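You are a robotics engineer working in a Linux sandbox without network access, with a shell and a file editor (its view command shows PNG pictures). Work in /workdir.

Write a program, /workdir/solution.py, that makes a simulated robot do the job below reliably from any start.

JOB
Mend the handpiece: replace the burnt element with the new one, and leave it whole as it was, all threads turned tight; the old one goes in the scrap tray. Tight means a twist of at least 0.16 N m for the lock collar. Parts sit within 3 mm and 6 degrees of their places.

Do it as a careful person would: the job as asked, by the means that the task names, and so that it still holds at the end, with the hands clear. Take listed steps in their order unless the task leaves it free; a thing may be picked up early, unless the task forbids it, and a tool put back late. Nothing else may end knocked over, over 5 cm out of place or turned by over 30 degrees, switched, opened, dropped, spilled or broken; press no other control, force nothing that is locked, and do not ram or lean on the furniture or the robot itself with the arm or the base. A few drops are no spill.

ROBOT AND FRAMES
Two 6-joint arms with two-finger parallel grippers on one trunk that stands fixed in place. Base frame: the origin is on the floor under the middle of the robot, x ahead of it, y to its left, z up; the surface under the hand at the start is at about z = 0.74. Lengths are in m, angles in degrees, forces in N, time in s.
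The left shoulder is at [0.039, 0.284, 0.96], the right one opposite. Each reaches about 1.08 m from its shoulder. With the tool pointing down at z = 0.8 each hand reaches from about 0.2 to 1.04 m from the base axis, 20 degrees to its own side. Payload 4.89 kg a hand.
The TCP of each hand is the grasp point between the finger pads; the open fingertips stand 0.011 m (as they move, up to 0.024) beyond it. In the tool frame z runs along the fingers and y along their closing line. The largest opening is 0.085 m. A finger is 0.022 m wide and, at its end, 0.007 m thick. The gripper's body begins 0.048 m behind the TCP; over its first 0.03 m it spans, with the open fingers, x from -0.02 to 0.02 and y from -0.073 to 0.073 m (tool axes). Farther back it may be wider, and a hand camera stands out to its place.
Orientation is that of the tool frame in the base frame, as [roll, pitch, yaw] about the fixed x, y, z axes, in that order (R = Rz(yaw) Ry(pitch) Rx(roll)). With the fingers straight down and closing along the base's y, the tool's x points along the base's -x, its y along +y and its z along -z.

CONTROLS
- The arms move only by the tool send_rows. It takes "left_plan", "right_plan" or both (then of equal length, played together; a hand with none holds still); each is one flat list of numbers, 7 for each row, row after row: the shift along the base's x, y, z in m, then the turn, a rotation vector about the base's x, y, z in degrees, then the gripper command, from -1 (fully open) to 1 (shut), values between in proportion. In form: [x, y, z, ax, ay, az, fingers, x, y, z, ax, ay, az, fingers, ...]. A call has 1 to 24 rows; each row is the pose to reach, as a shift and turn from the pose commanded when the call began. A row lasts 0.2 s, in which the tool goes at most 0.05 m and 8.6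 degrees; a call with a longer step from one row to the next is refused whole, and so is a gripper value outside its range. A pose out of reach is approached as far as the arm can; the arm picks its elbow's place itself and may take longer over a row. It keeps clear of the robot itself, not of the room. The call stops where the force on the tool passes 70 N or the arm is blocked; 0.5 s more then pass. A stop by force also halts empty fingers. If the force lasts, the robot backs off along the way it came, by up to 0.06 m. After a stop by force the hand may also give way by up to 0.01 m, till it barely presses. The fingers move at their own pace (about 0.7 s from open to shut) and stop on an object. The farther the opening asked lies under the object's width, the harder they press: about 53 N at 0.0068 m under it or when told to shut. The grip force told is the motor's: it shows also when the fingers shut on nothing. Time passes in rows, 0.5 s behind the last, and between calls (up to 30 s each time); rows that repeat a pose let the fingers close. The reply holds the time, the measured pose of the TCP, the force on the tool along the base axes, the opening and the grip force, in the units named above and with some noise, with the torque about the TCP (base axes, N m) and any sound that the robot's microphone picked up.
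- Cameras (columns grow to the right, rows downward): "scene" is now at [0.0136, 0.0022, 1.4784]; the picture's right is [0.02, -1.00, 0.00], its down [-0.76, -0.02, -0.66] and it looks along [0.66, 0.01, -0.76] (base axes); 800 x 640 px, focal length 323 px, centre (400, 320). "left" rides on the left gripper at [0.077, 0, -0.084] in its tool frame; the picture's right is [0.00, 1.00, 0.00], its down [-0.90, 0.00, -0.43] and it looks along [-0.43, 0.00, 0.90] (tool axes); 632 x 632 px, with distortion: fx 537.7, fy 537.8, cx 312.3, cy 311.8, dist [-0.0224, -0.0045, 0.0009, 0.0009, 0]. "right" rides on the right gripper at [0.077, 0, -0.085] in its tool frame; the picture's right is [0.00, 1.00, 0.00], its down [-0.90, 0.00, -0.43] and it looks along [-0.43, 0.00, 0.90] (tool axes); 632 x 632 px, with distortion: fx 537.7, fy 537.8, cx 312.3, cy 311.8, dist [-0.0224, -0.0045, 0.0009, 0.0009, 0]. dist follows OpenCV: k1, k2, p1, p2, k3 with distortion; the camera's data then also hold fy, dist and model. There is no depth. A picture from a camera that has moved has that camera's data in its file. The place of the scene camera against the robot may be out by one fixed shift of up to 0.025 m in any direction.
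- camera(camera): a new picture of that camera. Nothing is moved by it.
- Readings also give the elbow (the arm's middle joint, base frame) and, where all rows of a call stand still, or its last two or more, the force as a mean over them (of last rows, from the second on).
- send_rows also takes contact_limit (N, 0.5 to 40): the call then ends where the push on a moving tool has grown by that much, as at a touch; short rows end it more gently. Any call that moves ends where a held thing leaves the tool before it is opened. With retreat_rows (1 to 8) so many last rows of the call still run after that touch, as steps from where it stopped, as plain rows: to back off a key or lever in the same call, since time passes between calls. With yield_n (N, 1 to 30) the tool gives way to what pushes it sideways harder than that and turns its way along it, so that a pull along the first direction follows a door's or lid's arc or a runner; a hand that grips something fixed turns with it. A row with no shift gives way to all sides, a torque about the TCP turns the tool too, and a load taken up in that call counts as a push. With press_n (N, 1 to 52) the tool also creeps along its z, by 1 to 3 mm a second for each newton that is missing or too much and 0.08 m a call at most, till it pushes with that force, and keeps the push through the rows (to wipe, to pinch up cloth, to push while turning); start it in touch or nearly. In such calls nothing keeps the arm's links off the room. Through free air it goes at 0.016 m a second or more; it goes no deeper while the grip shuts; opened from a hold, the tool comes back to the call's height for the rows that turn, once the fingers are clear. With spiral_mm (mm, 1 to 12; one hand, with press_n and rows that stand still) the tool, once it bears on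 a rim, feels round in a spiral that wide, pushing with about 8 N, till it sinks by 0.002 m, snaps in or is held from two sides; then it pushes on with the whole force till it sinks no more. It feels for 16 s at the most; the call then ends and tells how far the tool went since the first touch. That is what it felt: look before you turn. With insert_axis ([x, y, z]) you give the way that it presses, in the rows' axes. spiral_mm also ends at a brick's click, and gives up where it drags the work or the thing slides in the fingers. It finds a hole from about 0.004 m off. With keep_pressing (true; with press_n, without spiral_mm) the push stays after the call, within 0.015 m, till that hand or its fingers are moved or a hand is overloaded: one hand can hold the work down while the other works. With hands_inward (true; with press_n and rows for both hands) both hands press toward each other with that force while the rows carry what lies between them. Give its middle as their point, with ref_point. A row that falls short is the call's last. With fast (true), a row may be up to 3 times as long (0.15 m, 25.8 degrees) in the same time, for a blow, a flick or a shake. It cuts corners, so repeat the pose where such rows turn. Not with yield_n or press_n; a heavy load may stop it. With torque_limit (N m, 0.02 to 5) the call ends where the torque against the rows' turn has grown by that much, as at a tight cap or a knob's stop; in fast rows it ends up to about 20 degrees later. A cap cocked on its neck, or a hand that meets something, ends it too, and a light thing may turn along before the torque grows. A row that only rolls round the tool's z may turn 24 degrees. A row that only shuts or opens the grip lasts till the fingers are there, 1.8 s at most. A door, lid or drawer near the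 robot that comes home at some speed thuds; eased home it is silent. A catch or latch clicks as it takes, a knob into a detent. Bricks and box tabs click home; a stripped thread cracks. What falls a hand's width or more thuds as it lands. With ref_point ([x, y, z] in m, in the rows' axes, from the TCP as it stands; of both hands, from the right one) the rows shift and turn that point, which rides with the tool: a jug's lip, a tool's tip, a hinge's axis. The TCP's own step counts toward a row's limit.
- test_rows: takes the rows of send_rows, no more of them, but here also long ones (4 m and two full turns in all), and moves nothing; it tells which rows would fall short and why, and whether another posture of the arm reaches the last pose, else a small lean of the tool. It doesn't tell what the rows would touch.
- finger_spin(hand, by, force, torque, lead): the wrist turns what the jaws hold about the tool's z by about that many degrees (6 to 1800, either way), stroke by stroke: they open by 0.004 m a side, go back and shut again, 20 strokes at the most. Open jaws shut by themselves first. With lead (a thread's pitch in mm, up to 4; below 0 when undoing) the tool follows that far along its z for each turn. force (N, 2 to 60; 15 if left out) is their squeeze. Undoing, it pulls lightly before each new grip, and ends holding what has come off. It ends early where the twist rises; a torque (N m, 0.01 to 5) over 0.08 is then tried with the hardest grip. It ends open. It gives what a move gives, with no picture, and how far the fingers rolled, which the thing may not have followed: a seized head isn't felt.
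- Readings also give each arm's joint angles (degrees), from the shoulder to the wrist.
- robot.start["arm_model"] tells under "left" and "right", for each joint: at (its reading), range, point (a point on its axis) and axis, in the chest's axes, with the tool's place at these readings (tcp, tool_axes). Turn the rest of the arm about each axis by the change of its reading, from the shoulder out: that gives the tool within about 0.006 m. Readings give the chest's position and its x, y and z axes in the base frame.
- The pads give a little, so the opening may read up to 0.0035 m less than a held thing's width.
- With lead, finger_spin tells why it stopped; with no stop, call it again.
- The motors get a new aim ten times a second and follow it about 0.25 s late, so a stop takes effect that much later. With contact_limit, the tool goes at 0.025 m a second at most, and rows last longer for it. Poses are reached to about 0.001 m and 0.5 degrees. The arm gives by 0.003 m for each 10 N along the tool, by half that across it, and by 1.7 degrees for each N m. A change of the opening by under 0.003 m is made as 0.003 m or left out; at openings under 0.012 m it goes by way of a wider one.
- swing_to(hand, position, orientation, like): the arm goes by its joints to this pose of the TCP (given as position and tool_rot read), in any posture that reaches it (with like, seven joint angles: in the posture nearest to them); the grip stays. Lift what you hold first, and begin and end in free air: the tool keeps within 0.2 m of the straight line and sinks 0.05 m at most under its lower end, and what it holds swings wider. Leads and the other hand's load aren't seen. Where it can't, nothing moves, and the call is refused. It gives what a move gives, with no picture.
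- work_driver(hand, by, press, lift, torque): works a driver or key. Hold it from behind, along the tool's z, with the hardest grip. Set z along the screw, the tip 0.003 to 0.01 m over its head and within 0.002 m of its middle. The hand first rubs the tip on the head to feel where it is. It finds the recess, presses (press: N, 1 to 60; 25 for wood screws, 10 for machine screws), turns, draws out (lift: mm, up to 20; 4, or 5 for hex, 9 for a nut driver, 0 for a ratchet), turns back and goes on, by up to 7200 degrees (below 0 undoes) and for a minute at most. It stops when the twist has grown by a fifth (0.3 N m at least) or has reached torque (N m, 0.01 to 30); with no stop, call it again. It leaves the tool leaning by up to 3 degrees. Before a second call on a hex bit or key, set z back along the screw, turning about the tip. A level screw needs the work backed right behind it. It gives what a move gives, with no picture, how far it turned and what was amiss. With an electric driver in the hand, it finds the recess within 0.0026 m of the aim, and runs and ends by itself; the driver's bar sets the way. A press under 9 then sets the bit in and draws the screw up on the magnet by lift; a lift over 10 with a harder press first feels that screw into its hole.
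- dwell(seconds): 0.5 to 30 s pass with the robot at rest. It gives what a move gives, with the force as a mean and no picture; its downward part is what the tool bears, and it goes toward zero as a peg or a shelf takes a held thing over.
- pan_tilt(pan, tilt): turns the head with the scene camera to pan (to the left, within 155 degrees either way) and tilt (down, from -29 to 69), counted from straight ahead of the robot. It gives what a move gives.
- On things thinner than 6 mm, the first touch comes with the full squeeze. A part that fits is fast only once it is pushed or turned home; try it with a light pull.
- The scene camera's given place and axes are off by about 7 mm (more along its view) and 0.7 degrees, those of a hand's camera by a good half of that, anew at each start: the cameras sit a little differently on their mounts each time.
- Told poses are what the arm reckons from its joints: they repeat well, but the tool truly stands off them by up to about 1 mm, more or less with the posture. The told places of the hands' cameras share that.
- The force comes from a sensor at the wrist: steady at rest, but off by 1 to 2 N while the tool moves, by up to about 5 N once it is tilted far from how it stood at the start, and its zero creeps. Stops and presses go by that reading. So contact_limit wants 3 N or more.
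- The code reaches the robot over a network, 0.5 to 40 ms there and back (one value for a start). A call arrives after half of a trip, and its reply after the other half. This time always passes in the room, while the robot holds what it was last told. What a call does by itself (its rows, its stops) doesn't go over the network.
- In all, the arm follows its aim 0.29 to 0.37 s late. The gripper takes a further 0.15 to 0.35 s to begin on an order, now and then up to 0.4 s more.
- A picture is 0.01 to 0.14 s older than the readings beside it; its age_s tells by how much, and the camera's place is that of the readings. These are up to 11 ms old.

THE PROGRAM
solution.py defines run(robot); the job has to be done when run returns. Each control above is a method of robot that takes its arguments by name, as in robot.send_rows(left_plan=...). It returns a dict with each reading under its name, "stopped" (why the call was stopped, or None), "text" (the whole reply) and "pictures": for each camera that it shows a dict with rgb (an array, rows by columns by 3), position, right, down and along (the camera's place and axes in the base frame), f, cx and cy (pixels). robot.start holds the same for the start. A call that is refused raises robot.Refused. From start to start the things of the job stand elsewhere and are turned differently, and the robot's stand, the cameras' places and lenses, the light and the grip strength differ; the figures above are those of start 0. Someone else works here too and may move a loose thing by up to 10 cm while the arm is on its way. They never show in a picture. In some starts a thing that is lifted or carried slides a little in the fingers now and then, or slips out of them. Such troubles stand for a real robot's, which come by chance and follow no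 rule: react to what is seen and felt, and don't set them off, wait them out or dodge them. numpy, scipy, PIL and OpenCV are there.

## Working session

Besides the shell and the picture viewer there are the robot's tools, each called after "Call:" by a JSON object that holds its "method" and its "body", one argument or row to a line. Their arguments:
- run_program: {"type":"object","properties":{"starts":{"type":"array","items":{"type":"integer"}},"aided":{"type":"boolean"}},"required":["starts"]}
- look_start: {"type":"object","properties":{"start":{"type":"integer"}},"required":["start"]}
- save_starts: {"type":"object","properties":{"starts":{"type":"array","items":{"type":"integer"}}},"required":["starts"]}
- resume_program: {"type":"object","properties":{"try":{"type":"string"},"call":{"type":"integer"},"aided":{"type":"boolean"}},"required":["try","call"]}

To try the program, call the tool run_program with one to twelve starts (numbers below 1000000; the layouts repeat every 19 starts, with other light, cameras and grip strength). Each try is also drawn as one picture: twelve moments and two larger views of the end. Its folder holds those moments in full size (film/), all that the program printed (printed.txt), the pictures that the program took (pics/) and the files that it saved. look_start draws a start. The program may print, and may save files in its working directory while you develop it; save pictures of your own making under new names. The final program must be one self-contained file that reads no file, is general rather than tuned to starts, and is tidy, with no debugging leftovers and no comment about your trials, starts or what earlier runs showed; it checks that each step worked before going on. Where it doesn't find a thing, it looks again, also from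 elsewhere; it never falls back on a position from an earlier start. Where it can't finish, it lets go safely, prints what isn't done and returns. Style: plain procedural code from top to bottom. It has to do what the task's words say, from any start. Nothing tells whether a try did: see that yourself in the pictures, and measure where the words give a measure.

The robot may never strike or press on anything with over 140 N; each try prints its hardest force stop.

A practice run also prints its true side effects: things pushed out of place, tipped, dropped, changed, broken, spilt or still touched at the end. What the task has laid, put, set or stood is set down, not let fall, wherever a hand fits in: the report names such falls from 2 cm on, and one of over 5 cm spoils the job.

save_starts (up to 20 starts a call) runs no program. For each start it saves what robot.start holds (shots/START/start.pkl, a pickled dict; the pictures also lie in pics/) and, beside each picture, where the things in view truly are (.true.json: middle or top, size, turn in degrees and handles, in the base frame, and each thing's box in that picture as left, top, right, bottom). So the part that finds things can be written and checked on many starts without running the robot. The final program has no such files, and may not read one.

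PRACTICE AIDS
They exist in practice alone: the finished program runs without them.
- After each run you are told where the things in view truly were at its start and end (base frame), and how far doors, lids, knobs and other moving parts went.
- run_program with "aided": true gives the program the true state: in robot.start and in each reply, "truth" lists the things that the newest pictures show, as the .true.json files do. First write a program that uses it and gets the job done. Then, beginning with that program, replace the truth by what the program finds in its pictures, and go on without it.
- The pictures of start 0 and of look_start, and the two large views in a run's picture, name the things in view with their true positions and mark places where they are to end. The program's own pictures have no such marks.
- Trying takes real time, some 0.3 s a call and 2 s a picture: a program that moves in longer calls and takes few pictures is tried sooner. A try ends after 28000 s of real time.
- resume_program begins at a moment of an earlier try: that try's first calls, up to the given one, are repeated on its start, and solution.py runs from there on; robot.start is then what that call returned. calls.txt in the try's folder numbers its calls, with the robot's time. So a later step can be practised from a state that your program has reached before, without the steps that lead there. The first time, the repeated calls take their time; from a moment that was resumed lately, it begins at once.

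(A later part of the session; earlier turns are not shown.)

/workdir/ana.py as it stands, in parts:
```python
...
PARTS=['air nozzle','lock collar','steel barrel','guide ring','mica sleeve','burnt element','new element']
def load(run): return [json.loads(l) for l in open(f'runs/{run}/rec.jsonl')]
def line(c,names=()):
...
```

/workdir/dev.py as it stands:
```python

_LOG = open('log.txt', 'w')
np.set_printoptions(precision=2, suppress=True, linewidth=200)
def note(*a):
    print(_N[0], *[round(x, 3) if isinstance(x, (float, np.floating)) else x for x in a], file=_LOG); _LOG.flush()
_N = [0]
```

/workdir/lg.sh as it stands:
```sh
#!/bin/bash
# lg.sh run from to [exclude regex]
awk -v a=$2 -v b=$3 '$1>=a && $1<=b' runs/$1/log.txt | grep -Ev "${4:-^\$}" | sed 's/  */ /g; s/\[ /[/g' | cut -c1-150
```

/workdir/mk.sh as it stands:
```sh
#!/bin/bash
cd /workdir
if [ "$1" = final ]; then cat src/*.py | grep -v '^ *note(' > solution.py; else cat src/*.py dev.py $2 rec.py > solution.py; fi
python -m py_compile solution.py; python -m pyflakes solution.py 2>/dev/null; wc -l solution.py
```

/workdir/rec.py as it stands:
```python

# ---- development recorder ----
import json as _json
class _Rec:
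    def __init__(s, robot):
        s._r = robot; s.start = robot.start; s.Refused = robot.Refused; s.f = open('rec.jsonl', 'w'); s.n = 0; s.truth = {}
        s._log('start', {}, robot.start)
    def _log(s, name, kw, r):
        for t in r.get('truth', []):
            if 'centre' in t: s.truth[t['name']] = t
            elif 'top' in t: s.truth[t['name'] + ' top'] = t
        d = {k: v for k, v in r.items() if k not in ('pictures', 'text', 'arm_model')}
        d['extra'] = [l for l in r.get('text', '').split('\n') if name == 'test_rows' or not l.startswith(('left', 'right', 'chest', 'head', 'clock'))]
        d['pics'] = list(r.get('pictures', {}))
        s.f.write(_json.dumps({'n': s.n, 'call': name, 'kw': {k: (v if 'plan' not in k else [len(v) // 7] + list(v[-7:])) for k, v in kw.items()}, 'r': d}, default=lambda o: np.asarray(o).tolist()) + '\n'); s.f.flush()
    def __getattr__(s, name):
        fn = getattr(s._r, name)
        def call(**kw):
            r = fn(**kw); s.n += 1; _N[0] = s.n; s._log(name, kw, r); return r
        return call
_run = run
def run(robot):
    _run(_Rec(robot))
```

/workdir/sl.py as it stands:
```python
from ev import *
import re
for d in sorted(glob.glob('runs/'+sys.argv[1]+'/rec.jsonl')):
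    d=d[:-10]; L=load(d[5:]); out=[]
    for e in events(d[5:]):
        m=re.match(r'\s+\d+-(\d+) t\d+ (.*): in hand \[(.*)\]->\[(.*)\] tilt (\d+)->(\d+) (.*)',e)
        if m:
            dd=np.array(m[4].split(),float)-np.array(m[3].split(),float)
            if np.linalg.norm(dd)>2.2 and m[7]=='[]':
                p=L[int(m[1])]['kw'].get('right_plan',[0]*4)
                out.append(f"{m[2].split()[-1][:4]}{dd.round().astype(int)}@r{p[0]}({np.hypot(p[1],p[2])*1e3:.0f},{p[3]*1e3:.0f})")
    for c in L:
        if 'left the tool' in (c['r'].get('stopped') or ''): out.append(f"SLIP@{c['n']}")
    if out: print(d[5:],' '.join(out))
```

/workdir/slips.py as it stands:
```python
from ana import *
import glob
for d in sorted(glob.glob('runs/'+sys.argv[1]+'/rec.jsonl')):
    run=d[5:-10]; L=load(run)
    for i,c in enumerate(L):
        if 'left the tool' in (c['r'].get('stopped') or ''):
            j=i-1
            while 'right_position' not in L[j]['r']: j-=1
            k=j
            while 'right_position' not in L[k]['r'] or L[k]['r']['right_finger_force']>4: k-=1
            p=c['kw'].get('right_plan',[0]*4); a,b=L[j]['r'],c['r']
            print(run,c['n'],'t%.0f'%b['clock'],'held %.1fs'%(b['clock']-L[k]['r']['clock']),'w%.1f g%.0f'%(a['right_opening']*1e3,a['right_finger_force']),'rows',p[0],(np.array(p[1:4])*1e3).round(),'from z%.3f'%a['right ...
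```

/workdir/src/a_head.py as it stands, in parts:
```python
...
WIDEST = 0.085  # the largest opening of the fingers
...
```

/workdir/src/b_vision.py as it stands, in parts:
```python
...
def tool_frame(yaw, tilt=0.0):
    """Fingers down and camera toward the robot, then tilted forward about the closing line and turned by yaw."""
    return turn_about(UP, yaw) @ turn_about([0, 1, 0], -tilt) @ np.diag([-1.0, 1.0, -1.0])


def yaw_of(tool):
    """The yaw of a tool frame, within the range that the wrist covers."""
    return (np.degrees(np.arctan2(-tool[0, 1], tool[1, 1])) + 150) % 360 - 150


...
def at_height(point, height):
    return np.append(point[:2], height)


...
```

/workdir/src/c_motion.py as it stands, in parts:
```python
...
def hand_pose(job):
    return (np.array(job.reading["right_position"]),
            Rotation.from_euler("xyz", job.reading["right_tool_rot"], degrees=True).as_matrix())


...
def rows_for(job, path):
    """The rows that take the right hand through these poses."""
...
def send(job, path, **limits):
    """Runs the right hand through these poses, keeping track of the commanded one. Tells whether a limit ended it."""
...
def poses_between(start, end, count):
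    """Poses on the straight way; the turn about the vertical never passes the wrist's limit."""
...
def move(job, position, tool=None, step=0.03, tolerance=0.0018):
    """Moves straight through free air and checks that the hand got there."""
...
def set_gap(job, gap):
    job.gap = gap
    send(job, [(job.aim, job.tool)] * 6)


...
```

```bash
cd /workdir && ls runs/028_start106 runs/028_start106/film; sed -n '1,3p' runs/028_start106/calls.txt | cut -c1-300; grep -n -i "552\|blocked" runs/028_start106/calls.txt | cut -c1-300
```

```text
runs/028_start106:
calls.txt
film
film.png
pics
printed.txt
solution.py

runs/028_start106/film:
00_0s.png
01_47s.png
02_86s.png
03_138s.png
04_221s.png
05_316s.png
06_484s.png
07_632s.png
08_786s.png
09_969s.png
10_1136s.png
11_1367s.png
1 2.9 s send_rows
2 4.0 s pan_tilt
3 4.0 s camera
552:552 890.4 s send_rows
```

View /workdir/runs/028_start106/film.png

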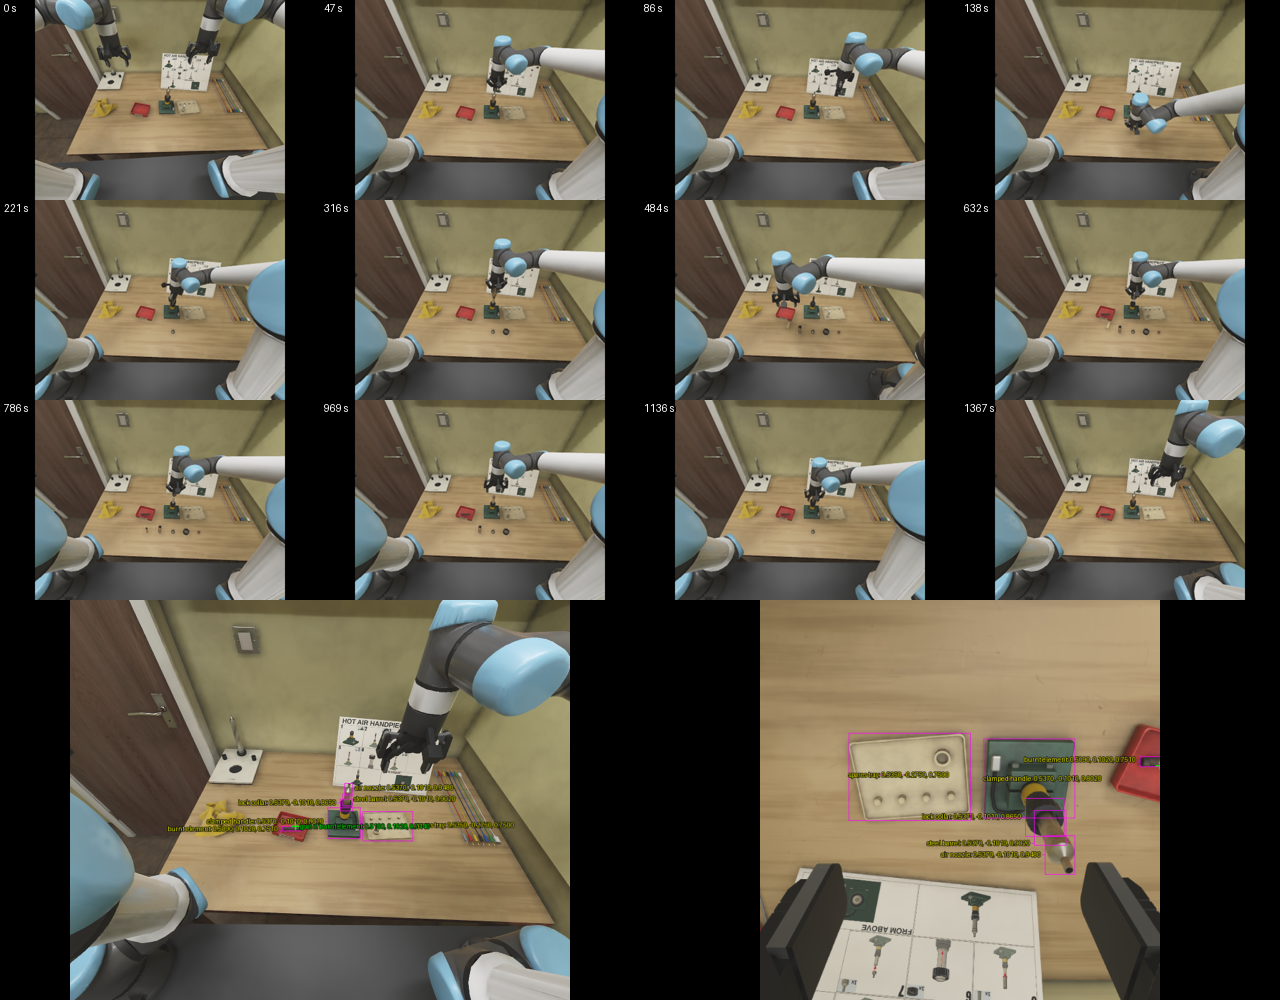

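```bash
cd /workdir && ./mk.sh dev && python - <<'E'
import glob,json,numpy as np
F=sorted(glob.glob('runs/028_start106/pics/*_right.json'),key=lambda f:int(f.split('/')[-1].split('_')[0]))
for f in F[40:70]:
    p=json.load(open(f)); print(f.split('/')[-1][:3],np.round(p['position'],2),end=' | ')
E
```

```text
1455 solution.py
359 [0.5  0.07 1.13] | 363 [ 0.54 -0.18  1.06] | 368 [ 0.46 -0.1   1.06] | 396 [0.4  0.1  1.18] | 399 [ 0.4  -0.1   1.18] | 402 [ 0.39 -0.3   1.17] | 405 [ 0.5  -0.27  1.13] | 409 [ 0.5  -0.1   1.13] | 412 [0.5  0.07 1.13] | 416 [ 0.54 -0.18  1.  ] | 421 [ 0.46 -0.1   1.  ] | 426 [ 0.54 -0.29  0.94] | 433 [ 0.52 -0.16  0.94] | 438 [ 0.42 -0.23  0.94] | 449 [ 0.48 -0.1   1.03] | 471 [ 0.54 -0.18  1.06] | 477 [ 0.46 -0.1   1.06] | 482 [0.45 0.01 0.94] | 488 [0.44 0.14 0.94] | 493 [0.33 0.07 0.94] | 526 [0.39 0.1  1.17] | 529 [ 0.39 -0.1   1.17] | 532 [ 0.39 -0.3   1.18] | 535 [ 0.5  -0.27  1.13] | 538 [ 0.5  -0.1   1.13] | 541 [0.5  0.07 1.13] | 553 [ 0.54 -0.18  1.06] | 558 [ 0.46 -0.1   1.06] | 563 [0.4  0.01 0.94] | 569 [0.39 0.15 0.94] | 
```

Call:
{"method": "run_program", "body": {
  "starts": [106,107,110],
  "aided": true
}}

```text
start 106: the program ran to its end; ended at 616 s after 490 calls; force stops 0; side effects: none; picture: runs/029_start106/film.png
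truly, at the start (base frame, m): steel barrel middle [0.537, -0.101, 0.902], turned -92.0 degrees; new element middle [0.5, -0.227, 0.779], turned -86.0 degrees; lock collar middle [0.537, -0.101, 0.865], turned -92.0 degrees; air nozzle middle [0.537, -0.101, 0.948], turned -92.0 degrees; scrap tray top [0.518, 0.102, 0.744], turned -106.0 degrees; scrap tray middle [0.518, 0.102, 0.754], turned -106.0 degrees; clamped handle middle [0.537, -0.101, 0.802], turned -92.0 degrees; spares tray middle [0.535, -0.275, 0.75], turned -86.0 degrees; screen cloth middle [0.558, 0.398, 0.761], its own corners [[0.661, 0.403, 0.746], [0.623, 0.424, 0.741], [0.475, 0.469, 0.741], [0.569, 0.294, 0.747]], 24% lying open
truly, at the end (base frame, m): guide ring middle [0.537, -0.101, 0.92], turned -92.0 degrees; steel barrel middle [0.537, -0.101, 0.902], turned -92.0 degrees; new element middle [0.5, -0.227, 0.779], turned -86.0 degrees; lock collar middle [0.537, -0.101, 0.865], turned -92.0 degrees; burnt element middle [0.537, -0.101, 0.889], turned -92.0 degrees; scrap tray top [0.518, 0.102, 0.744], turned -106.0 degrees; clamped handle middle [0.537, -0.101, 0.802], turned -92.0 degrees; spares tray middle [0.535, -0.275, 0.75], turned -86.0 degrees
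Trouble: the nozzle is not in the fingers.
Trouble: the nozzle is not in the fingers.
Trouble: the nozzle is not in the fingers.
Trouble: the nozzle is not in the fingers.
Trouble: the nozzle is not in the fingers.
Trouble: the nozzle is not in the fingers.
Trouble: the nozzle is not in the fingers.
Trouble: the nozzle is not in the fingers.
Trouble: the nozzle is not in the fingers.
Trouble: the nozzle is not in the fingers.
Trouble: the nozzle is not in the fingers.
Trouble: the nozzle is not in the fingers.
Not done: taking the handpiece apart; laying the burnt element in the scrap tray; rebuilding the handpiece with the new element; the last look at the scrap tray.

start 107: the program ran to its end; ended at 1432 s after 845 calls; force stops 0; side effects: none; picture: runs/029_start107/film.png
truly, at the start (base frame, m): steel barrel middle [0.555, -0.096, 0.902], turned -94.0 degrees; new element middle [0.507, -0.273, 0.779], turned -64.0 degrees; lock collar middle [0.555, -0.096, 0.865], turned -94.0 degrees; air nozzle middle [0.555, -0.096, 0.948], turned -94.0 degrees; scrap tray top [0.556, 0.105, 0.744], turned -112.0 degrees; scrap tray middle [0.556, 0.105, 0.754], turned -112.0 degrees; clamped handle middle [0.555, -0.096, 0.802], turned -94.0 degrees
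truly, at the end (base frame, m): steel barrel middle [0.555, -0.096, 0.902], turned -94.0 degrees; lock collar middle [0.555, -0.096, 0.865], turned 33.0 degrees; air nozzle middle [0.555, -0.096, 0.949], turned -95.0 degrees; burnt element middle [0.555, 0.105, 0.752], turned -45.0 degrees; scrap tray top [0.556, 0.105, 0.744], turned -112.0 degrees; clamped handle middle [0.555, -0.096, 0.802], turned -94.0 degrees; spares tray middle [0.558, -0.304, 0.75], turned -64.0 degrees
Trouble: the sleeve does not go into its place.
The handpiece is mended.

start 110: the program ran to its end; ended at 1374 s after 840 calls; force stops 0; side effects: none; picture: runs/029_start110/film.png
truly, at the start (base frame, m): steel barrel middle [0.552, -0.099, 0.902], turned -92.0 degrees; new element middle [0.47, -0.291, 0.779], turned -71.0 degrees; lock collar middle [0.552, -0.099, 0.865], turned -92.0 degrees; air nozzle middle [0.552, -0.099, 0.948], turned -92.0 degrees; scrap tray top [0.541, 0.068, 0.744], turned -119.0 degrees; scrap tray middle [0.541, 0.068, 0.754], turned -119.0 degrees
truly, at the end (base frame, m): steel barrel middle [0.552, -0.099, 0.902], turned -92.0 degrees; lock collar middle [0.552, -0.099, 0.865], turned 33.0 degrees; air nozzle middle [0.552, -0.099, 0.948], turned -92.0 degrees; burnt element middle [0.541, 0.069, 0.752], turned -45.0 degrees; scrap tray top [0.541, 0.068, 0.744], turned -119.0 degrees; clamped handle middle [0.552, -0.099, 0.802], turned -92.0 degrees; spares tray middle [0.517, -0.328, 0.75], turned -71.0 degrees
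Trouble: the sleeve does not go into its place.
The handpiece is mended.
```

```bash
cd /workdir && python slips.py '029*'; python sl.py '029*'; python ana.py 029_start106 97 102 nozzle; ./lg.sh 029_start106 100 160 'peak|follow|tray' | head; for s in 107 110; do grep -E "hold|lowered|TROUBLE|pressed|follow" runs/029_start$s/log.txt | sed 's/  */ /g; s/\[ /[/g' | cut -c1-90 | sed -n '7,32p'; done
```

```text
029_start106 101 t136 held 21.2s w25.8 g43 rows 11 [  -0.    0. -195.] from z1.000 went [  -1.    0. -147.] grip z0.953
029_start106 SLIP@101
97 send_r r3(0.0,0.0,13.3|0) t130 [0.5371,-0.1017,0.9772] [179.8,-0.1,-179.9] F[0.4,0.3,-0.4] Tz-0.04 o26.9 g46  <nozz [0.537,-0.101,0.972] y-92.0 t0>
98 test_r r18(-170.0,0.1,-212.0|-0) every row is in reach <nozz [0.537,-0.101,0.972] y-92.0 t0>
99 send_r r3(0.0,0.0,23.0|0) t131 [0.5372,-0.1024,1.0001] [179.8,-0.1,-179.9] F[0.0,0.3,-0.7] Tz-0.03 o26.9 g46  <nozz [0.537,-0.102,0.995] y-92.0 t0>
100 send_r r10(-170.1,0.3,0.0|-0) t134 [0.3672,-0.102,1.0005] [-179.8,-0.3,-179.9] F[0.5,0.6,-0.3] Tz-0.01 o25.8 g43  <nozz [0.367,-0.102,0.995] y-103.0 t0>
101 send_r r11(-0.1,0.1,-195.0|-0) t136 [0.3664,-0.1018,0.8531] [-180.0,-0.2,-179.9] F[0.5,0.0,0.6] Tz-0.01 o16.7 g0 heard: thud, thud stopped in row 8: the held thing left the tool <nozz [0.111,0.004,0.542] y-104.0 t58>
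102 send_r r6(0.0,0.0,0.0|0) t138 [0.3664,-0.1019,0.8532] [179.9,-0.1,-179.9] F[0.4,0.2,0.5] Tz-0.01 o28.9 g0 heard: thud <nozz [0.736,-0.176,0.064] y132.0 t110>
101 TROUBLE the nozzle is not in the fingers
121 spot new element 0.617 [499.49 -228.21 743.94] [-0. 0. 1.]
130 offset nozzle 0.3 None
136 grip nozzle 22.8 41.2 [0.2, 0.2, 0.2]
136 TROUBLE the nozzle is not in the fingers
156 spot new element 0.578 [499.31 -228.49 743.9 ] [-0. 0. 1.]
352 follow 0 [0.02 -0.02 0. ] 0.767
379 hold new element 0.632 -0.252
382 lowered new element [0.59 0.03 0.95] [0.4, 0.0, -0.4]
394 pressed new element 1.2 -0.1 13.4 1
405 follow 1 [0.12 0.21 0. ] 0.899
432 hold sleeve 0.572 -0.338
437 lowered sleeve [0.65 0.47 3.96] [0.0, 0.2, -0.7]
440 lowered sleeve [0.45 -0.43 3.26] [0.0, -0.4, -1.0]
443 lowered sleeve [-0.65 0.97 4.06] [0.0, -0.1, -0.5]
446 lowered sleeve [0.85 -1.23 3.96] [0.3, 0.0, -0.7]
449 lowered sleeve [-0.25 1.07 4.06] [0.4, 0.2, -0.5]
452 lowered sleeve [-0.45 -1.13 3.96] [0.4, 0.2, -0.5]
455 lowered sleeve [0.75 -0.03 3.66] [-0.1, 0.1, -0.4]
458 lowered sleeve [-0.75 1.07 4.06] [0.2, 0.0, -0.4]
461 lowered sleeve [0.25 -1.13 4.06] [0.1, -0.2, -0.7]
464 lowered sleeve [0.55 0.97 3.86] [0.1, 0.2, -0.4]
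467 lowered sleeve [-1.15 0.07 4.06] [0.0, -0.1, -0.8]
470 lowered sleeve [0.85 -0.93 3.86] [-0.1, 0.1, -1.1]
473 lowered sleeve [0.15 1.47 3.96] [-0.3, 0.1, -0.3]
475 TROUBLE the sleeve does not go into its place
508 pressed new element 0.1 0.1 0.0 1
519 follow 1 [0.09 0.06 0. ] 0.857
546 hold sleeve 0.573 -0.098
551 lowered sleeve [0.11 0.17 3.28] [0.0, -0.1, -0.3]
554 lowered sleeve [0.61 0.27 3.38] [-0.5, 0.2, -1.1]
557 lowered sleeve [-0.39 0.37 -0.42] [0.4, -0.3, -0.4]
344 follow 0 [-0.02 -0.12 0. ] 0.763
371 hold new element 0.511 -0.025
374 lowered new element [0.12 0.2 1.33] [0.3, 0.1, 1.1]
386 pressed new element 1.2 0.0 13.2 1
397 follow 1 [0.02 0.09 0. ] 0.883
424 hold sleeve 0.603 0.016
429 lowered sleeve [0.11 0.01 3.37] [0.1, 0.2, 1.2]
432 lowered sleeve [1.11 0.11 3.77] [-0.1, 0.3, 0.8]
435 lowered sleeve [-1.29 0.21 3.77] [0.0, 0.1, 0.9]
438 lowered sleeve [0.51 -0.69 3.97] [0.1, 0.5, 0.9]
441 lowered sleeve [0.61 1.41 3.67] [-0.2, -0.2, 1.0]
444 lowered sleeve [-0.89 -1.09 3.77] [0.2, 0.6, 1.3]
447 lowered sleeve [1.21 0.11 3.87] [-0.2, 0.5, 0.8]
450 lowered sleeve [-0.79 1.31 3.67] [0.1, 0.5, 1.2]
453 lowered sleeve [-0.19 -1.99 3.67] [-0.4, 0.1, 1.3]
456 lowered sleeve [0.91 1.11 3.77] [-0.6, 0.3, 1.1]
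459 lowered sleeve [-1.29 0.11 3.77] [-0.2, 0.4, 1.4]
462 lowered sleeve [0.81 -0.99 3.47] [-0.1, 0.0, 1.4]
465 lowered sleeve [0.61 1.21 3.97] [0.2, 0.2, 1.2]
467 TROUBLE the sleeve does not go into its place
500 pressed new element 0.0 0.0 0.0 1
511 follow 1 [0.02 -0.05 0. ] 0.887
538 hold sleeve 0.646 0.467
543 lowered sleeve [0.35 0.21 3.07] [-0.8, 0.5, 1.0]
546 lowered sleeve [-0.05 0.01 3.17] [-0.3, 0.9, 0.3]
549 lowered sleeve [-0.15 0.21 -0.53] [-0.2, 0.8, 0.9]
```

```bash
cd /workdir && sed -n '490,528p' runs/028_start106/calls.txt | tr '\n' ';' | sed 's/send_rows/S/g; s/ s / /g'; echo; for r in 022 023 025 026 027; do echo -n "$r: "; for f in runs/${r}_*/log.txt; do grep "lowered sleeve" $f | wc -l | tr '\n' ' '; done; echo; done
```

```text
490 773.8 camera;491 778.7 S;492 779.7 S;493 782.4 S;494 785.9 S;495 789.0 S;496 790.2 S;497 790.3 test_rows;498 791.5 S;499 794.8 S;500 795.9 S;501 795.9 camera;502 796.0 test_rows;503 797.0 S;504 800.3 S;505 801.4 S;506 801.4 camera;507 802.0 test_rows;508 803.1 S;509 807.0 S;510 808.8 S;511 808.9 camera;512 808.9 test_rows;513 810.8 S;514 815.7 S;515 818.3 S;516 820.2 S;517 820.2 camera;518 820.3 test_rows;519 822.2 S;520 825.8 S;521 827.7 S;522 827.8 camera;523 828.9 test_rows;524 830.8 S;525 832.8 S;526 834.9 S;527 839.6 S;528 841.8 S;
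022: 4 1 1 
023: 1 1 0 0 1 1 1 1 
025: 0 0 0 0 0 0 0 0 
026: 1 0 2 0 1 1 1 0 
027: 1 0 1 2 1 1 1 1 
```

```bash
cd /workdir
ls runs/028_start106/pics/*_right.json | wc -l; grep -c camera runs/028_start106/calls.txt; ls runs/028_start106/pics | sed 's/_right//' | grep png | sort -n | sed 's/.png//' | tr '\n' ' '; echo; grep camera runs/028_start106/calls.txt | awk '{printf "%s ", $1}'
```

```text
106
106
000 000_left 000_scene 003_scene 006 011 017 022 028 034 049 052 056 059 062 066 071 078 085 091 097 133 138 207 212 242 247 277 282 308 311 314 317 320 323 328 334 339 344 347 350 353 356 359 363 368 396 399 402 405 409 412 416 421 426 433 438 449 471 477 482 488 493 526 529 532 535 538 541 553 558 563 569 575 586 598 603 608 614 619 631 647 652 658 664 669 681 699 704 709 716 721 732 788 793 798 803 808 815 820 831 860 865 869 872 875 878 881 884 
3 6 10 15 20 25 30 41 44 47 50 53 56 60 66 71 76 81 110 115 174 179 206 211 238 243 267 270 273 276 279 282 286 292 297 301 304 307 310 313 316 320 325 351 354 357 360 363 366 370 375 380 386 391 402 423 428 433 439 444 475 478 481 484 487 490 501 506 511 517 522 533 544 549 554 560 565 576 592 597 602 608 613 625 642 647 652 658 663 674 728 733 738 743 748 754 759 770 798 803 807 810 813 816 819 822 
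```

```bash
cd /workdir && sed -n '444,475p' runs/028_start106/calls.txt | tr '\n' ';' | sed 's/send_rows/S/g; s/ s / /g'; echo; python - <<'E'
from ana import *
L=load('029_start107')
for c in L[420:436]:
    r=c['r']
    if 'right_position' in r: print(c['n'],r['right_position'],r['right_tool_rot'],r['right_joint angles'],r['right_elbow'])
print(r['left_position'],r['left_joint angles'],r['left_elbow'])
import pickle
s=pickle.load(open('shots/0/start.pkl','rb'))
print(s['arm_model']['right'])
E
```

```text
444 696.8 camera;445 697.7 test_rows;446 699.9 S;447 704.8 S;448 706.1 S;449 708.7 S;450 711.6 S;451 713.9 S;452 716.1 S;453 717.8 S;454 718.0 test_rows;455 721.5 S;456 724.7 S;457 728.0 S;458 733.5 S;459 736.8 S;460 739.0 S;461 740.7 S;462 740.9 test_rows;463 744.4 S;464 747.9 S;465 749.0 S;466 749.8 S;467 751.7 S;468 752.5 S;469 754.4 S;470 755.6 S;471 755.7 test_rows;472 757.0 S;473 761.7 S;474 762.7 S;475 762.8 camera;
420 [0.384, 0.0875, 0.8543] [180.0, -0.1, -179.9] [44.6, 25.5, 0.0, 103.6, 129.1, 89.9, 44.5] [0.185, -0.2869, 1.3439]
423 [0.3839, 0.0873, 0.9826] [179.8, 0.1, -179.9] [44.6, 16.5, 0.0, 94.8, 111.6, 89.9, 44.5] [0.1409, -0.3299, 1.3671]
424 [0.385, 0.0883, 0.9827] [179.8, 0.1, -179.9] [44.6, 16.7, 0.0, 94.6, 111.5, 89.9, 44.5] [0.1419, -0.3289, 1.367]
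425 [0.3847, 0.0888, 0.8256] [180.0, -0.1, -179.9] [44.6, 28.3, 0.0, 104.6, 132.8, 90.0, 44.5] [0.198, -0.274, 1.3338]
426 [0.3845, 0.0887, 0.7793] [180.0, 0.0, -179.9] [44.6, 32.9, 0.0, 106.0, 138.9, 89.9, 44.5] [0.219, -0.2531, 1.3169]
427 [0.3849, 0.0889, 0.7728] [180.0, 0.0, -179.9] [44.6, 33.6, 0.0, 106.1, 139.7, 89.9, 44.5] [0.2231, -0.2497, 1.3141]
428 [0.3849, 0.089, 0.7728] [180.0, 0.0, -179.9] [44.6, 33.6, 0.0, 106.1, 139.7, 89.9, 44.5] [0.2231, -0.2497, 1.3141]
429 [0.3845, 0.0886, 0.8024] [180.0, -0.1, -179.9] [44.6, 30.5, 0.0, 105.4, 135.9, 89.9, 44.5] [0.209, -0.2639, 1.3262]
430 [0.3848, 0.0887, 0.9922] [180.0, -0.1, -179.9] [44.6, 16.4, 0.0, 93.5, 109.9, 89.9, 44.5] [0.141, -0.331, 1.368]
431 [0.5769, -0.0967, 0.9923] [180.0, -0.1, -179.9] [19.3, 17.2, 0.0, 92.4, 109.6, 90.0, 19.2] [0.1761, -0.3719, 1.366]
433 [0.5554, -0.0966, 0.9916] [180.0, -0.1, -179.9] [20.0, 14.9, 0.0, 95.6, 110.4, 90.0, 19.9] [0.1599, -0.3759, 1.3708]
434 [0.5554, -0.0964, 0.9719] [180.0, -0.1, -179.9] [20.0, 15.9, 0.0, 97.4, 113.2, 90.0, 19.9] [0.1669, -0.3741, 1.369]
435 [0.5553, -0.0962, 0.9456] [180.0, -0.1, -179.9] [20.1, 17.4, 0.0, 99.6, 117.0, 90.0, 20.0] [0.1769, -0.3702, 1.365]
[0.3795, 0.55, 1.1996] [-44.9, -22.6, 0.0, 99.4, 76.8, 90.2, -44.9] [-0.0509, 0.3001, 1.3519]
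{'at': [5.88, -3.47, 0.0, 85.85, 82.37, 89.99, 5.89], 'range': [[-170.0, 170.0], [-95.0, 112.0], [0.0, 0.0], [2.0, 164.0], [-66.0, 273.0], [-170.0, 170.0], [-175.0, 175.0]], 'point': [[0.06, -0.42, 0.0], [0.0459, -0.2827, 0.0], [0.0459, -0.2827, 0.0], [0.0337, -0.4157, 0.4242], [0.4202, -0.3759, 0.4762], [0.4072, -0.2496, 0.4762], [0.5066, -0.2393, 0.3762]], 'axis': [[0.0, 0.0, 1.0], [-0.1024, 0.9947, 0.0], [0.0, 0.0, 0.0], [-0.1024, 0.9947, 0.0], [0.1024, -0.9947, 0.0], [-0.9947, -0.1024, 0.0002], [-0.0002, 0.0001, -1.0]], 'slides': [False, False, False, False, False, False, False], 'tcp': [0.5066, -0.2393, 0.2341], 'tool_axes': [[-1.0, 0.0002, 0.0002], [0.0002, 1.0, 0.0001], [-0.0002, 0.0001, -1.0]]}
```

```bash
cd /workdir && cat > x4.py <<'E'

def run(robot):
    job = SimpleNamespace(robot=robot, reading=robot.start, gap=WIDEST, held=None, open_fits=0)
    job.aim, job.tool = hand_pose(job)
    def show():
        r = job.reading; print(r['clock'], r['right_position'], round(yaw_of(hand_pose(job)[1])), round(np.degrees(np.arcsin(-hand_pose(job)[1][2, 0]))), r['right_joint angles'], r['stopped'])
    show()
    end = (np.array([0.367, 0.079, job.aim[2]]), tool_frame(120))
    for n in (6, 24):
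        print(robot.test_rows(right_plan=rows_for(job, poses_between((job.aim, job.tool), end, n)))['text'][:400])
    for p in poses_between((job.aim, job.tool), end, 20)[:14]:
        try: send(job, poses_between((job.aim, job.tool), p, 2))
        except Trouble: show(); break
        show()
E
./mk.sh dev x4.py
```

```text
1469 solution.py
```

Call:
{"method": "resume_program", "body": {
  "try": "028_start106",
  "call": 463,
  "aided": true
}}

```text
start 106: the program ran to its end; ended at 761 s after 16 calls; force stops 1, the hardest at 552 N; side effects: pressed on the robot itself with the arm or base; picture: runs/030_start106/film.png
truly, at the start (base frame, m): steel barrel middle [0.537, -0.101, 0.902], turned -92.0 degrees; new element middle [0.5, -0.227, 0.779], turned -86.0 degrees; lock collar middle [0.537, -0.101, 0.865], turned -92.0 degrees; air nozzle middle [0.537, -0.101, 0.948], turned -92.0 degrees; scrap tray top [0.518, 0.102, 0.744], turned -106.0 degrees; scrap tray middle [0.518, 0.102, 0.754], turned -106.0 degrees; clamped handle middle [0.537, -0.101, 0.802], turned -92.0 degrees; spares tray middle [0.535, -0.275, 0.75], turned -86.0 degrees; screen cloth middle [0.558, 0.398, 0.761], its own corners [[0.661, 0.403, 0.746], [0.623, 0.424, 0.741], [0.475, 0.469, 0.741], [0.569, 0.294, 0.747]], 24% lying open
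truly, at the end (base frame, m): mica sleeve middle [0.368, 0.081, 0.765], turned -112.0 degrees; guide ring middle [0.366, -0.281, 0.746], turned -91.0 degrees; steel barrel middle [0.367, -0.009, 0.778], turned -91.0 degrees; new element middle [0.537, -0.101, 0.889], turned -86.0 degrees; lock collar middle [0.368, -0.191, 0.749], turned 27.0 degrees; air nozzle middle [0.367, -0.101, 0.76], turned -92.0 degrees; burnt element middle [0.509, 0.102, 0.751], turned 179.0 degrees; scrap tray top [0.518, 0.102, 0.744], turned -106.0 degrees; scrap tray middle [0.518, 0.102, 0.754], turned -106.0 degrees; clamped handle middle [0.537, -0.101, 0.802], turned -92.0 degrees; screen cloth middle [0.558, 0.398, 0.761], its own corners [[0.661, 0.403, 0.746], [0.623, 0.424, 0.741], [0.475, 0.469, 0.741], [0.569, 0.294, 0.747]], 24% lying open; spares tray middle [0.535, -0.275, 0.75], turned -86.0 degrees
744.4 [0.3888, 0.134, 1.0097] 154 -38 [68.5, 39.9, 0.0, 99.5, 177.5, 168.0, -77.4] stopped in row 9 (right hand): the force on the tool passed its limit at 552 N (the readings are from after the stop); the commanded pose is now the measured one
every row is in reach
every row is in reach
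747.2 [0.4822, 0.1191, 0.9998] 143 -47 [60.7, 40.3, 0.0, 90.3, 137.5, 170.2, -54.7] None
748.3 [0.4807, 0.1167, 1.0014] 140 -48 [60.4, 38.0, 0.0, 90.1, 132.6, 165.7, -55.0] None
749.4 [0.4792, 0.1135, 1.0012] 138 -49 [60.0, 36.4, 0.0, 89.9, 129.2, 162.2, -55.5] None
750.4 [0.4778, 0.111, 1.0014] 136 -49 [59.6, 35.0, 0.0, 89.4, 126.0, 158.5, -56.6] None
751.5 [0.4772, 0.1086, 1.0006] 134 -49 [59.0, 33.8, 0.0, 88.9, 123.8, 154.8, -57.8] None
752.6 [0.4758, 0.106, 1.0013] 132 -49 [58.4, 32.6, 0.0, 88.2, 120.9, 151.3, -59.1] None
753.6 [0.4748, 0.1031, 1.0017] 131 -48 [57.7, 31.6, 0.0, 87.3, 117.9, 147.7, -59.9] None
754.7 [0.4743, 0.1001, 1.0011] 129 -46 [56.8, 30.7, 0.0, 86.6, 116.0, 144.0, -61.5] None
755.8 [0.4725, 0.0971, 1.0014] 128 -44 [56.0, 29.8, 0.0, 85.8, 113.7, 140.3, -63.1] None
756.9 [0.4722, 0.0949, 1.0008] 127 -42 [55.0, 29.2, 0.0, 85.0, 111.9, 136.6, -64.8] None
757.9 [0.471, 0.0921, 1.0011] 126 -40 [53.9, 28.5, 0.0, 83.9, 109.5, 132.8, -66.0] None
759.0 [0.4695, 0.0891, 1.0013] 125 -37 [52.9, 27.9, 0.0, 83.1, 107.5, 129.2, -67.7] None
760.1 [0.4689, 0.0864, 1.0016] 125 -34 [51.6, 27.4, 0.0, 82.4, 105.8, 125.4, -69.6] None
761.1 [0.4674, 0.0834, 1.0016] 125 -31 [50.4, 26.8, 0.0, 81.8, 104.2, 121.5, -71.5] None
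```

```bash
cd /workdir && cat > x4.py <<'E'

def run(robot):
    job = SimpleNamespace(robot=robot, reading=robot.start, gap=0.031, held=None, open_fits=0)
    job.aim, job.tool = hand_pose(job)
    def show():
        r = job.reading; print(r['clock'], r['right_position'], round(yaw_of(hand_pose(job)[1])), round(np.degrees(np.arcsin(-hand_pose(job)[1][2, 0]))), r['right_joint angles'], r['right_force'], r['stopped'])
    show()
    end = (at_height(job.aim, 1.039), job.tool)
    print(robot.test_rows(right_plan=rows_for(job, poses_between((job.aim, job.tool), end, 24)))['text'][:400])
    for p in poses_between((job.aim, job.tool), end, 10):
        try: send(job, poses_between((job.aim, job.tool), p, 3) + [p])
        except Trouble: show(); break
        show()
        robot.camera(camera='scene')
E
./mk.sh dev x4.py
```

```text
1469 solution.py
```

Call:
{"method": "resume_program", "body": {
  "try": "028_start106",
  "call": 461,
  "aided": true
}}

```text
start 106: the program ran to its end; ended at 756 s after 21 calls; force stops 0; side effects: none; picture: runs/031_start106/film.png
truly, at the start (base frame, m): steel barrel middle [0.537, -0.101, 0.902], turned -92.0 degrees; new element middle [0.5, -0.227, 0.779], turned -86.0 degrees; lock collar middle [0.537, -0.101, 0.865], turned -92.0 degrees; air nozzle middle [0.537, -0.101, 0.948], turned -92.0 degrees; scrap tray top [0.518, 0.102, 0.744], turned -106.0 degrees; scrap tray middle [0.518, 0.102, 0.754], turned -106.0 degrees; clamped handle middle [0.537, -0.101, 0.802], turned -92.0 degrees; spares tray middle [0.535, -0.275, 0.75], turned -86.0 degrees; screen cloth middle [0.558, 0.398, 0.761], its own corners [[0.661, 0.403, 0.746], [0.623, 0.424, 0.741], [0.475, 0.469, 0.741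], [0.569, 0.294, 0.747]], 24% lying open
truly, at the end (base frame, m): mica sleeve middle [0.368, 0.081, 0.765], turned -112.0 degrees; guide ring middle [0.366, -0.281, 0.746], turned -91.0 degrees; new element middle [0.537, -0.101, 0.889], turned -86.0 degrees; lock collar middle [0.368, -0.191, 0.749], turned 27.0 degrees; air nozzle middle [0.367, -0.101, 0.76], turned -92.0 degrees; burnt element middle [0.509, 0.102, 0.751], turned 179.0 degrees; scrap tray top [0.518, 0.102, 0.744], turned -106.0 degrees; scrap tray middle [0.518, 0.102, 0.754], turned -106.0 degrees; clamped handle middle [0.537, -0.101, 0.802], turned -92.0 degrees
740.7 [0.3499, 0.0853, 0.8249] 165 -61 [67.5, 42.0, 0.0, 112.5, 167.3, 149.7, -105.0] [1.8, 2.4, 1.4] None
every row is in reach
742.2 [0.35, 0.0852, 0.8464] 165 -60 [67.5, 39.2, 0.0, 112.7, 164.7, 149.7, -105.0] [1.8, 2.8, 1.3] None
743.8 [0.3498, 0.0849, 0.8678] 165 -61 [67.5, 36.5, 0.0, 112.8, 162.1, 149.7, -105.0] [1.7, 3.1, 1.1] None
745.3 [0.3499, 0.085, 0.8898] 165 -60 [67.5, 33.7, 0.0, 112.7, 159.3, 149.7, -105.0] [1.7, 2.6, 1.0] None
746.8 [0.3497, 0.0849, 0.9108] 165 -61 [67.5, 31.2, 0.0, 112.4, 156.4, 149.7, -105.0] [1.8, 2.8, 1.0] None
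748.3 [0.3501, 0.0849, 0.9318] 165 -61 [67.5, 28.8, 0.0, 111.9, 153.5, 149.7, -105.0] [1.5, 2.5, 1.5] None
749.9 [0.3499, 0.0847, 0.9529] 165 -60 [67.5, 26.5, 0.0, 111.3, 150.6, 149.7, -105.0] [1.7, 2.4, 1.3] None
751.4 [0.3502, 0.085, 0.9753] 165 -61 [67.5, 24.2, 0.0, 110.5, 147.5, 149.7, -105.0] [1.5, 2.2, 1.4] None
752.9 [0.3499, 0.0849, 0.9964] 165 -61 [67.5, 22.1, 0.0, 109.6, 144.5, 149.7, -105.0] [1.7, 2.5, 1.3] None
754.5 [0.3501, 0.0851, 1.0177] 165 -60 [67.5, 20.2, 0.0, 108.4, 141.4, 149.7, -105.0] [2.0, 2.4, 1.5] None
756.0 [0.3502, 0.0853, 1.0388] 165 -61 [67.5, 18.3, 0.0, 107.1, 138.3, 149.7, -105.0] [1.6, 2.8, 1.2] None
```

```bash
cd /workdir && cat > x4.py <<'E'

def run(robot):
    job = SimpleNamespace(robot=robot, reading=robot.start, gap=0.031, held=None, open_fits=0)
    job.aim, job.tool = hand_pose(job)
    def show():
        r = job.reading; print(r['clock'], r['right_position'], r['right_opening'], r['right_joint angles'], r['right_force'], (r['stopped'] or '')[:80])
    try:
        for g in (0.05, 0.07, 0.085):
            set_gap(job, g); show()
        robot.camera(camera='scene')
        move(job, at_height(job.aim, 1.039), job.tool, 0.03, 0.015); show()
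        end = (np.array([0.367, 0.079, 1.039]), tool_frame(120))
        for p in poses_between((job.aim, job.tool), end, 10)[:6]:
            send(job, poses_between((job.aim, job.tool), p, 3) + [p]); show()
    except Trouble: show()
E
./mk.sh dev x4.py
```

```text
1470 solution.py
```

Call:
{"method": "resume_program", "body": {
  "try": "028_start106",
  "call": 461
}}

```text
start 106: the program ran to its end; ended at 750 s after 6 calls; force stops 0; side effects: pressed on the robot itself with the arm or base; picture: runs/032_start106/film.png
truly, at the start (base frame, m): steel barrel middle [0.537, -0.101, 0.902], turned -92.0 degrees; new element middle [0.5, -0.227, 0.779], turned -86.0 degrees; lock collar middle [0.537, -0.101, 0.865], turned -92.0 degrees; air nozzle middle [0.537, -0.101, 0.948], turned -92.0 degrees; scrap tray top [0.518, 0.102, 0.744], turned -106.0 degrees; scrap tray middle [0.518, 0.102, 0.754], turned -106.0 degrees; clamped handle middle [0.537, -0.101, 0.802], turned -92.0 degrees; spares tray middle [0.535, -0.275, 0.75], turned -86.0 degrees; screen cloth middle [0.558, 0.398, 0.761], its own corners [[0.661, 0.403, 0.746], [0.623, 0.424, 0.741], [0.475, 0.469, 0.741], [0.569, 0.294, 0.747]], 24% lying open
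truly, at the end (base frame, m): mica sleeve middle [0.368, 0.081, 0.765], turned -112.0 degrees; steel barrel middle [0.367, -0.009, 0.778], turned -91.0 degrees; new element middle [0.537, -0.101, 0.889], turned -86.0 degrees; burnt element middle [0.509, 0.102, 0.751], turned 179.0 degrees; scrap tray top [0.518, 0.102, 0.744], turned -106.0 degrees; scrap tray middle [0.518, 0.102, 0.754], turned -106.0 degrees; clamped handle middle [0.537, -0.101, 0.802], turned -92.0 degrees; screen cloth middle [0.558, 0.398, 0.761], its own corners [[0.661, 0.403, 0.746], [0.623, 0.424, 0.741], [0.475, 0.469, 0.741], [0.569, 0.294, 0.747]], 24% lying open; spares tray middle [0.535, -0.275, 0.75], turned -86.0 degrees
743.0 [0.3499, 0.0853, 0.8249] 0.05 [67.5, 42.0, 0.0, 112.5, 167.3, 149.7, -105.0] [2.0, 2.4, 1.3] 
745.5 [0.3499, 0.0853, 0.8249] 0.07 [67.5, 42.0, 0.0, 112.5, 167.3, 149.7, -105.0] [2.2, 2.4, 1.5] 
747.7 [0.3533, 0.0865, 0.8237] 0.0847 [67.4, 42.3, 0.0, 111.6, 165.3, 150.2, -103.5] [6.2, 4.5, -6.1] 
749.7 [0.3551, 0.0872, 0.8507] 0.0836 [67.7, 40.3, 0.0, 111.8, 165.0, 152.3, -102.4] [15.1, 20.0, -37.4] stopped in row 3 (right hand): the arm was blocked (arm near the robot's body);
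```

```bash
cd /workdir && cat > slips2.py <<'E'
from ana import *
import glob
for d in sorted(glob.glob('runs/'+sys.argv[1]+'/rec.jsonl')):
    run=d[5:-10]; L=load(run)
    R=[c for c in L if 'right_position' in c['r']]
    for i,c in enumerate(R):
        if 'left the tool' in (c['r'].get('stopped') or ''):
            T=lambda c:{t['name']:t for t in c['r'].get('truth',[]) if 'centre' in t and t['name'] in PARTS}
            a=R[i-1]; p=np.array(a['r']['right_position']); t=T(a)
            if not t: continue
            n=min(t,key=lambda k:np.linalg.norm(t[k]['centre']-p))
            s=f"{run} {n} before: "
            for b in R[i-2:i]:
                if n in T(b): s+=f"{((np.array(T(b)[n]['centre'])-b['r']['right_position'])*1e3).round()} o{b['r']['right_opening']*1e3:.1f} t{T(b)[n].get('tilt')} "
            s+='after: '
            for b in (c,R[i+1],R[min(i+6,len(R)-1)]):
                if n in T(b): s+=f"{((np.array(T(b)[n]['centre'])-[*c['r']['right_position'][:2],0.74])*1e3).round()} t{T(b)[n].get('tilt')} "
            print(' '.join(s.split()).replace('[ ','['),c['r'].get('heard'))
E
python slips2.py '*'; cat > drops.py <<'E'
import glob,re,numpy as np
for f in sorted(glob.glob('runs/02[367]*/log.txt')):
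    last=None
    for l in open(f):
        if ' DROP ' in l: last=(l.split("'")[1],np.array(l.split('[')[1].split(']')[0].split(),float))
        if ' STOCK ' in l and last:
            t=np.array(l.split('true')[1].split('[')[1].split(']')[0].split(),float)
            print(last[0][:4],'h%d'%last[1][2],'d%d'%np.linalg.norm((t-last[1])[:2]),'OFF'*(t[2]<-20),end='; '); last=None
E
python drops.py
```

```text
014_start1 new element before: [0. -0. -6.] o41.5 t0 [0. -0. -6.] o41.5 t0 after: [1. -1. 149.] t0 [1. -1. 149.] t0 [1. -1. 149.] t0 None
014_start3 steel barrel before: [-0. -0. -28.] o40.4 t0 [-0. -0. -28.] o22.7 t0 after: [0. 53. 23.] t76 [0. 50. 13.] t92 [0. 50. 13.] t92 None
014_start4 steel barrel before: [-1. 1. 4.] o40.7 t0 [1. 1. 3.] o40.7 t0 after: [39. -30. 163.] t5 [39. -33. 162.] t0 [39. -33. 162.] t0 pop, thud, thud
023_start21 steel barrel before: [-1. 1. -13.] o22.0 t92 [-1. 1. -13.] o22.0 t92 after: [25. 15. 13.] t92 [25. 16. 13.] t92 [25. 16. 13.] t92 thud
023_start28 mica sleeve before: [0. -0. -21.] o19.1 t0 [1. -0. -21.] o19.1 t0 after: [1. -1. 26.] t5 [2. 1. 25.] t0 None
023_start28 mica sleeve before: [0. -1. -21.] o18.4 t0 [-0. 0. -20.] o18.4 t0 after: [17. -33. 10.] t90 [17. -32. 10.] t90 thud
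023_start28 steel barrel before: [-1. 0. -48.] o22.3 t0 [-1. -1. -48.] o22.3 t0 after: [8. 29. 49.] t42 [16. 61. 13.] t92 [16. 61. 13.] t92 thud
026_start28 air nozzle before: [0. 0. -4.] o26.6 t0 [0. 1. -5.] o26.6 t0 after: [-130. 126. 13.] t115 [-239. 165. -684.] t109 [-239. 165. -684.] t109 thud
027_start28 air nozzle before: [3. -3. -13.] o26.3 t110 [3. -3. -12.] o26.3 t110 after: [148. -147. 16.] t102 [170. -152. 16.] t97 [170. -152. 16.] t97 thud
027_start35 mica sleeve before: [10. -2. -18.] o18.9 t90 [-17. -5. -10.] o18.9 t1 after: [-53. -15. 10.] t90 [-53. -15. 10.] t90 [-53. -15. 10.] t90 thud
027_start35 steel barrel before: [-0. 1. -8.] o22.8 t0 [-0. 1. -9.] o22.8 t0 after: [-192. 182. -26.] t38 [-193. 385. -727.] t92 [-193. 385. -727.] t92 thud, thud
029_start106 air nozzle before: [-0. 0. -5.] o26.9 t0 [-0. 0. -5.] o25.8 t0 after: [-255. 106. -198.] t58 [370. -74. -676.] t110 [370. -74. -676.] t110 thud, thudTraceback (most recent call last):
  File "/workdir/drops.py", line 8, in <module>
    print(last[0][:4],'h%d'%last[1][2],'d%d'%np.linalg.norm((t-last[1])[:2]),'OFF'*(t[2]<-20),end='; '); last=None
                                                                             ~~~~~^^~~~~~~~~~
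TypeError: can't multiply sequence by non-int of type 'numpy.bool'
```

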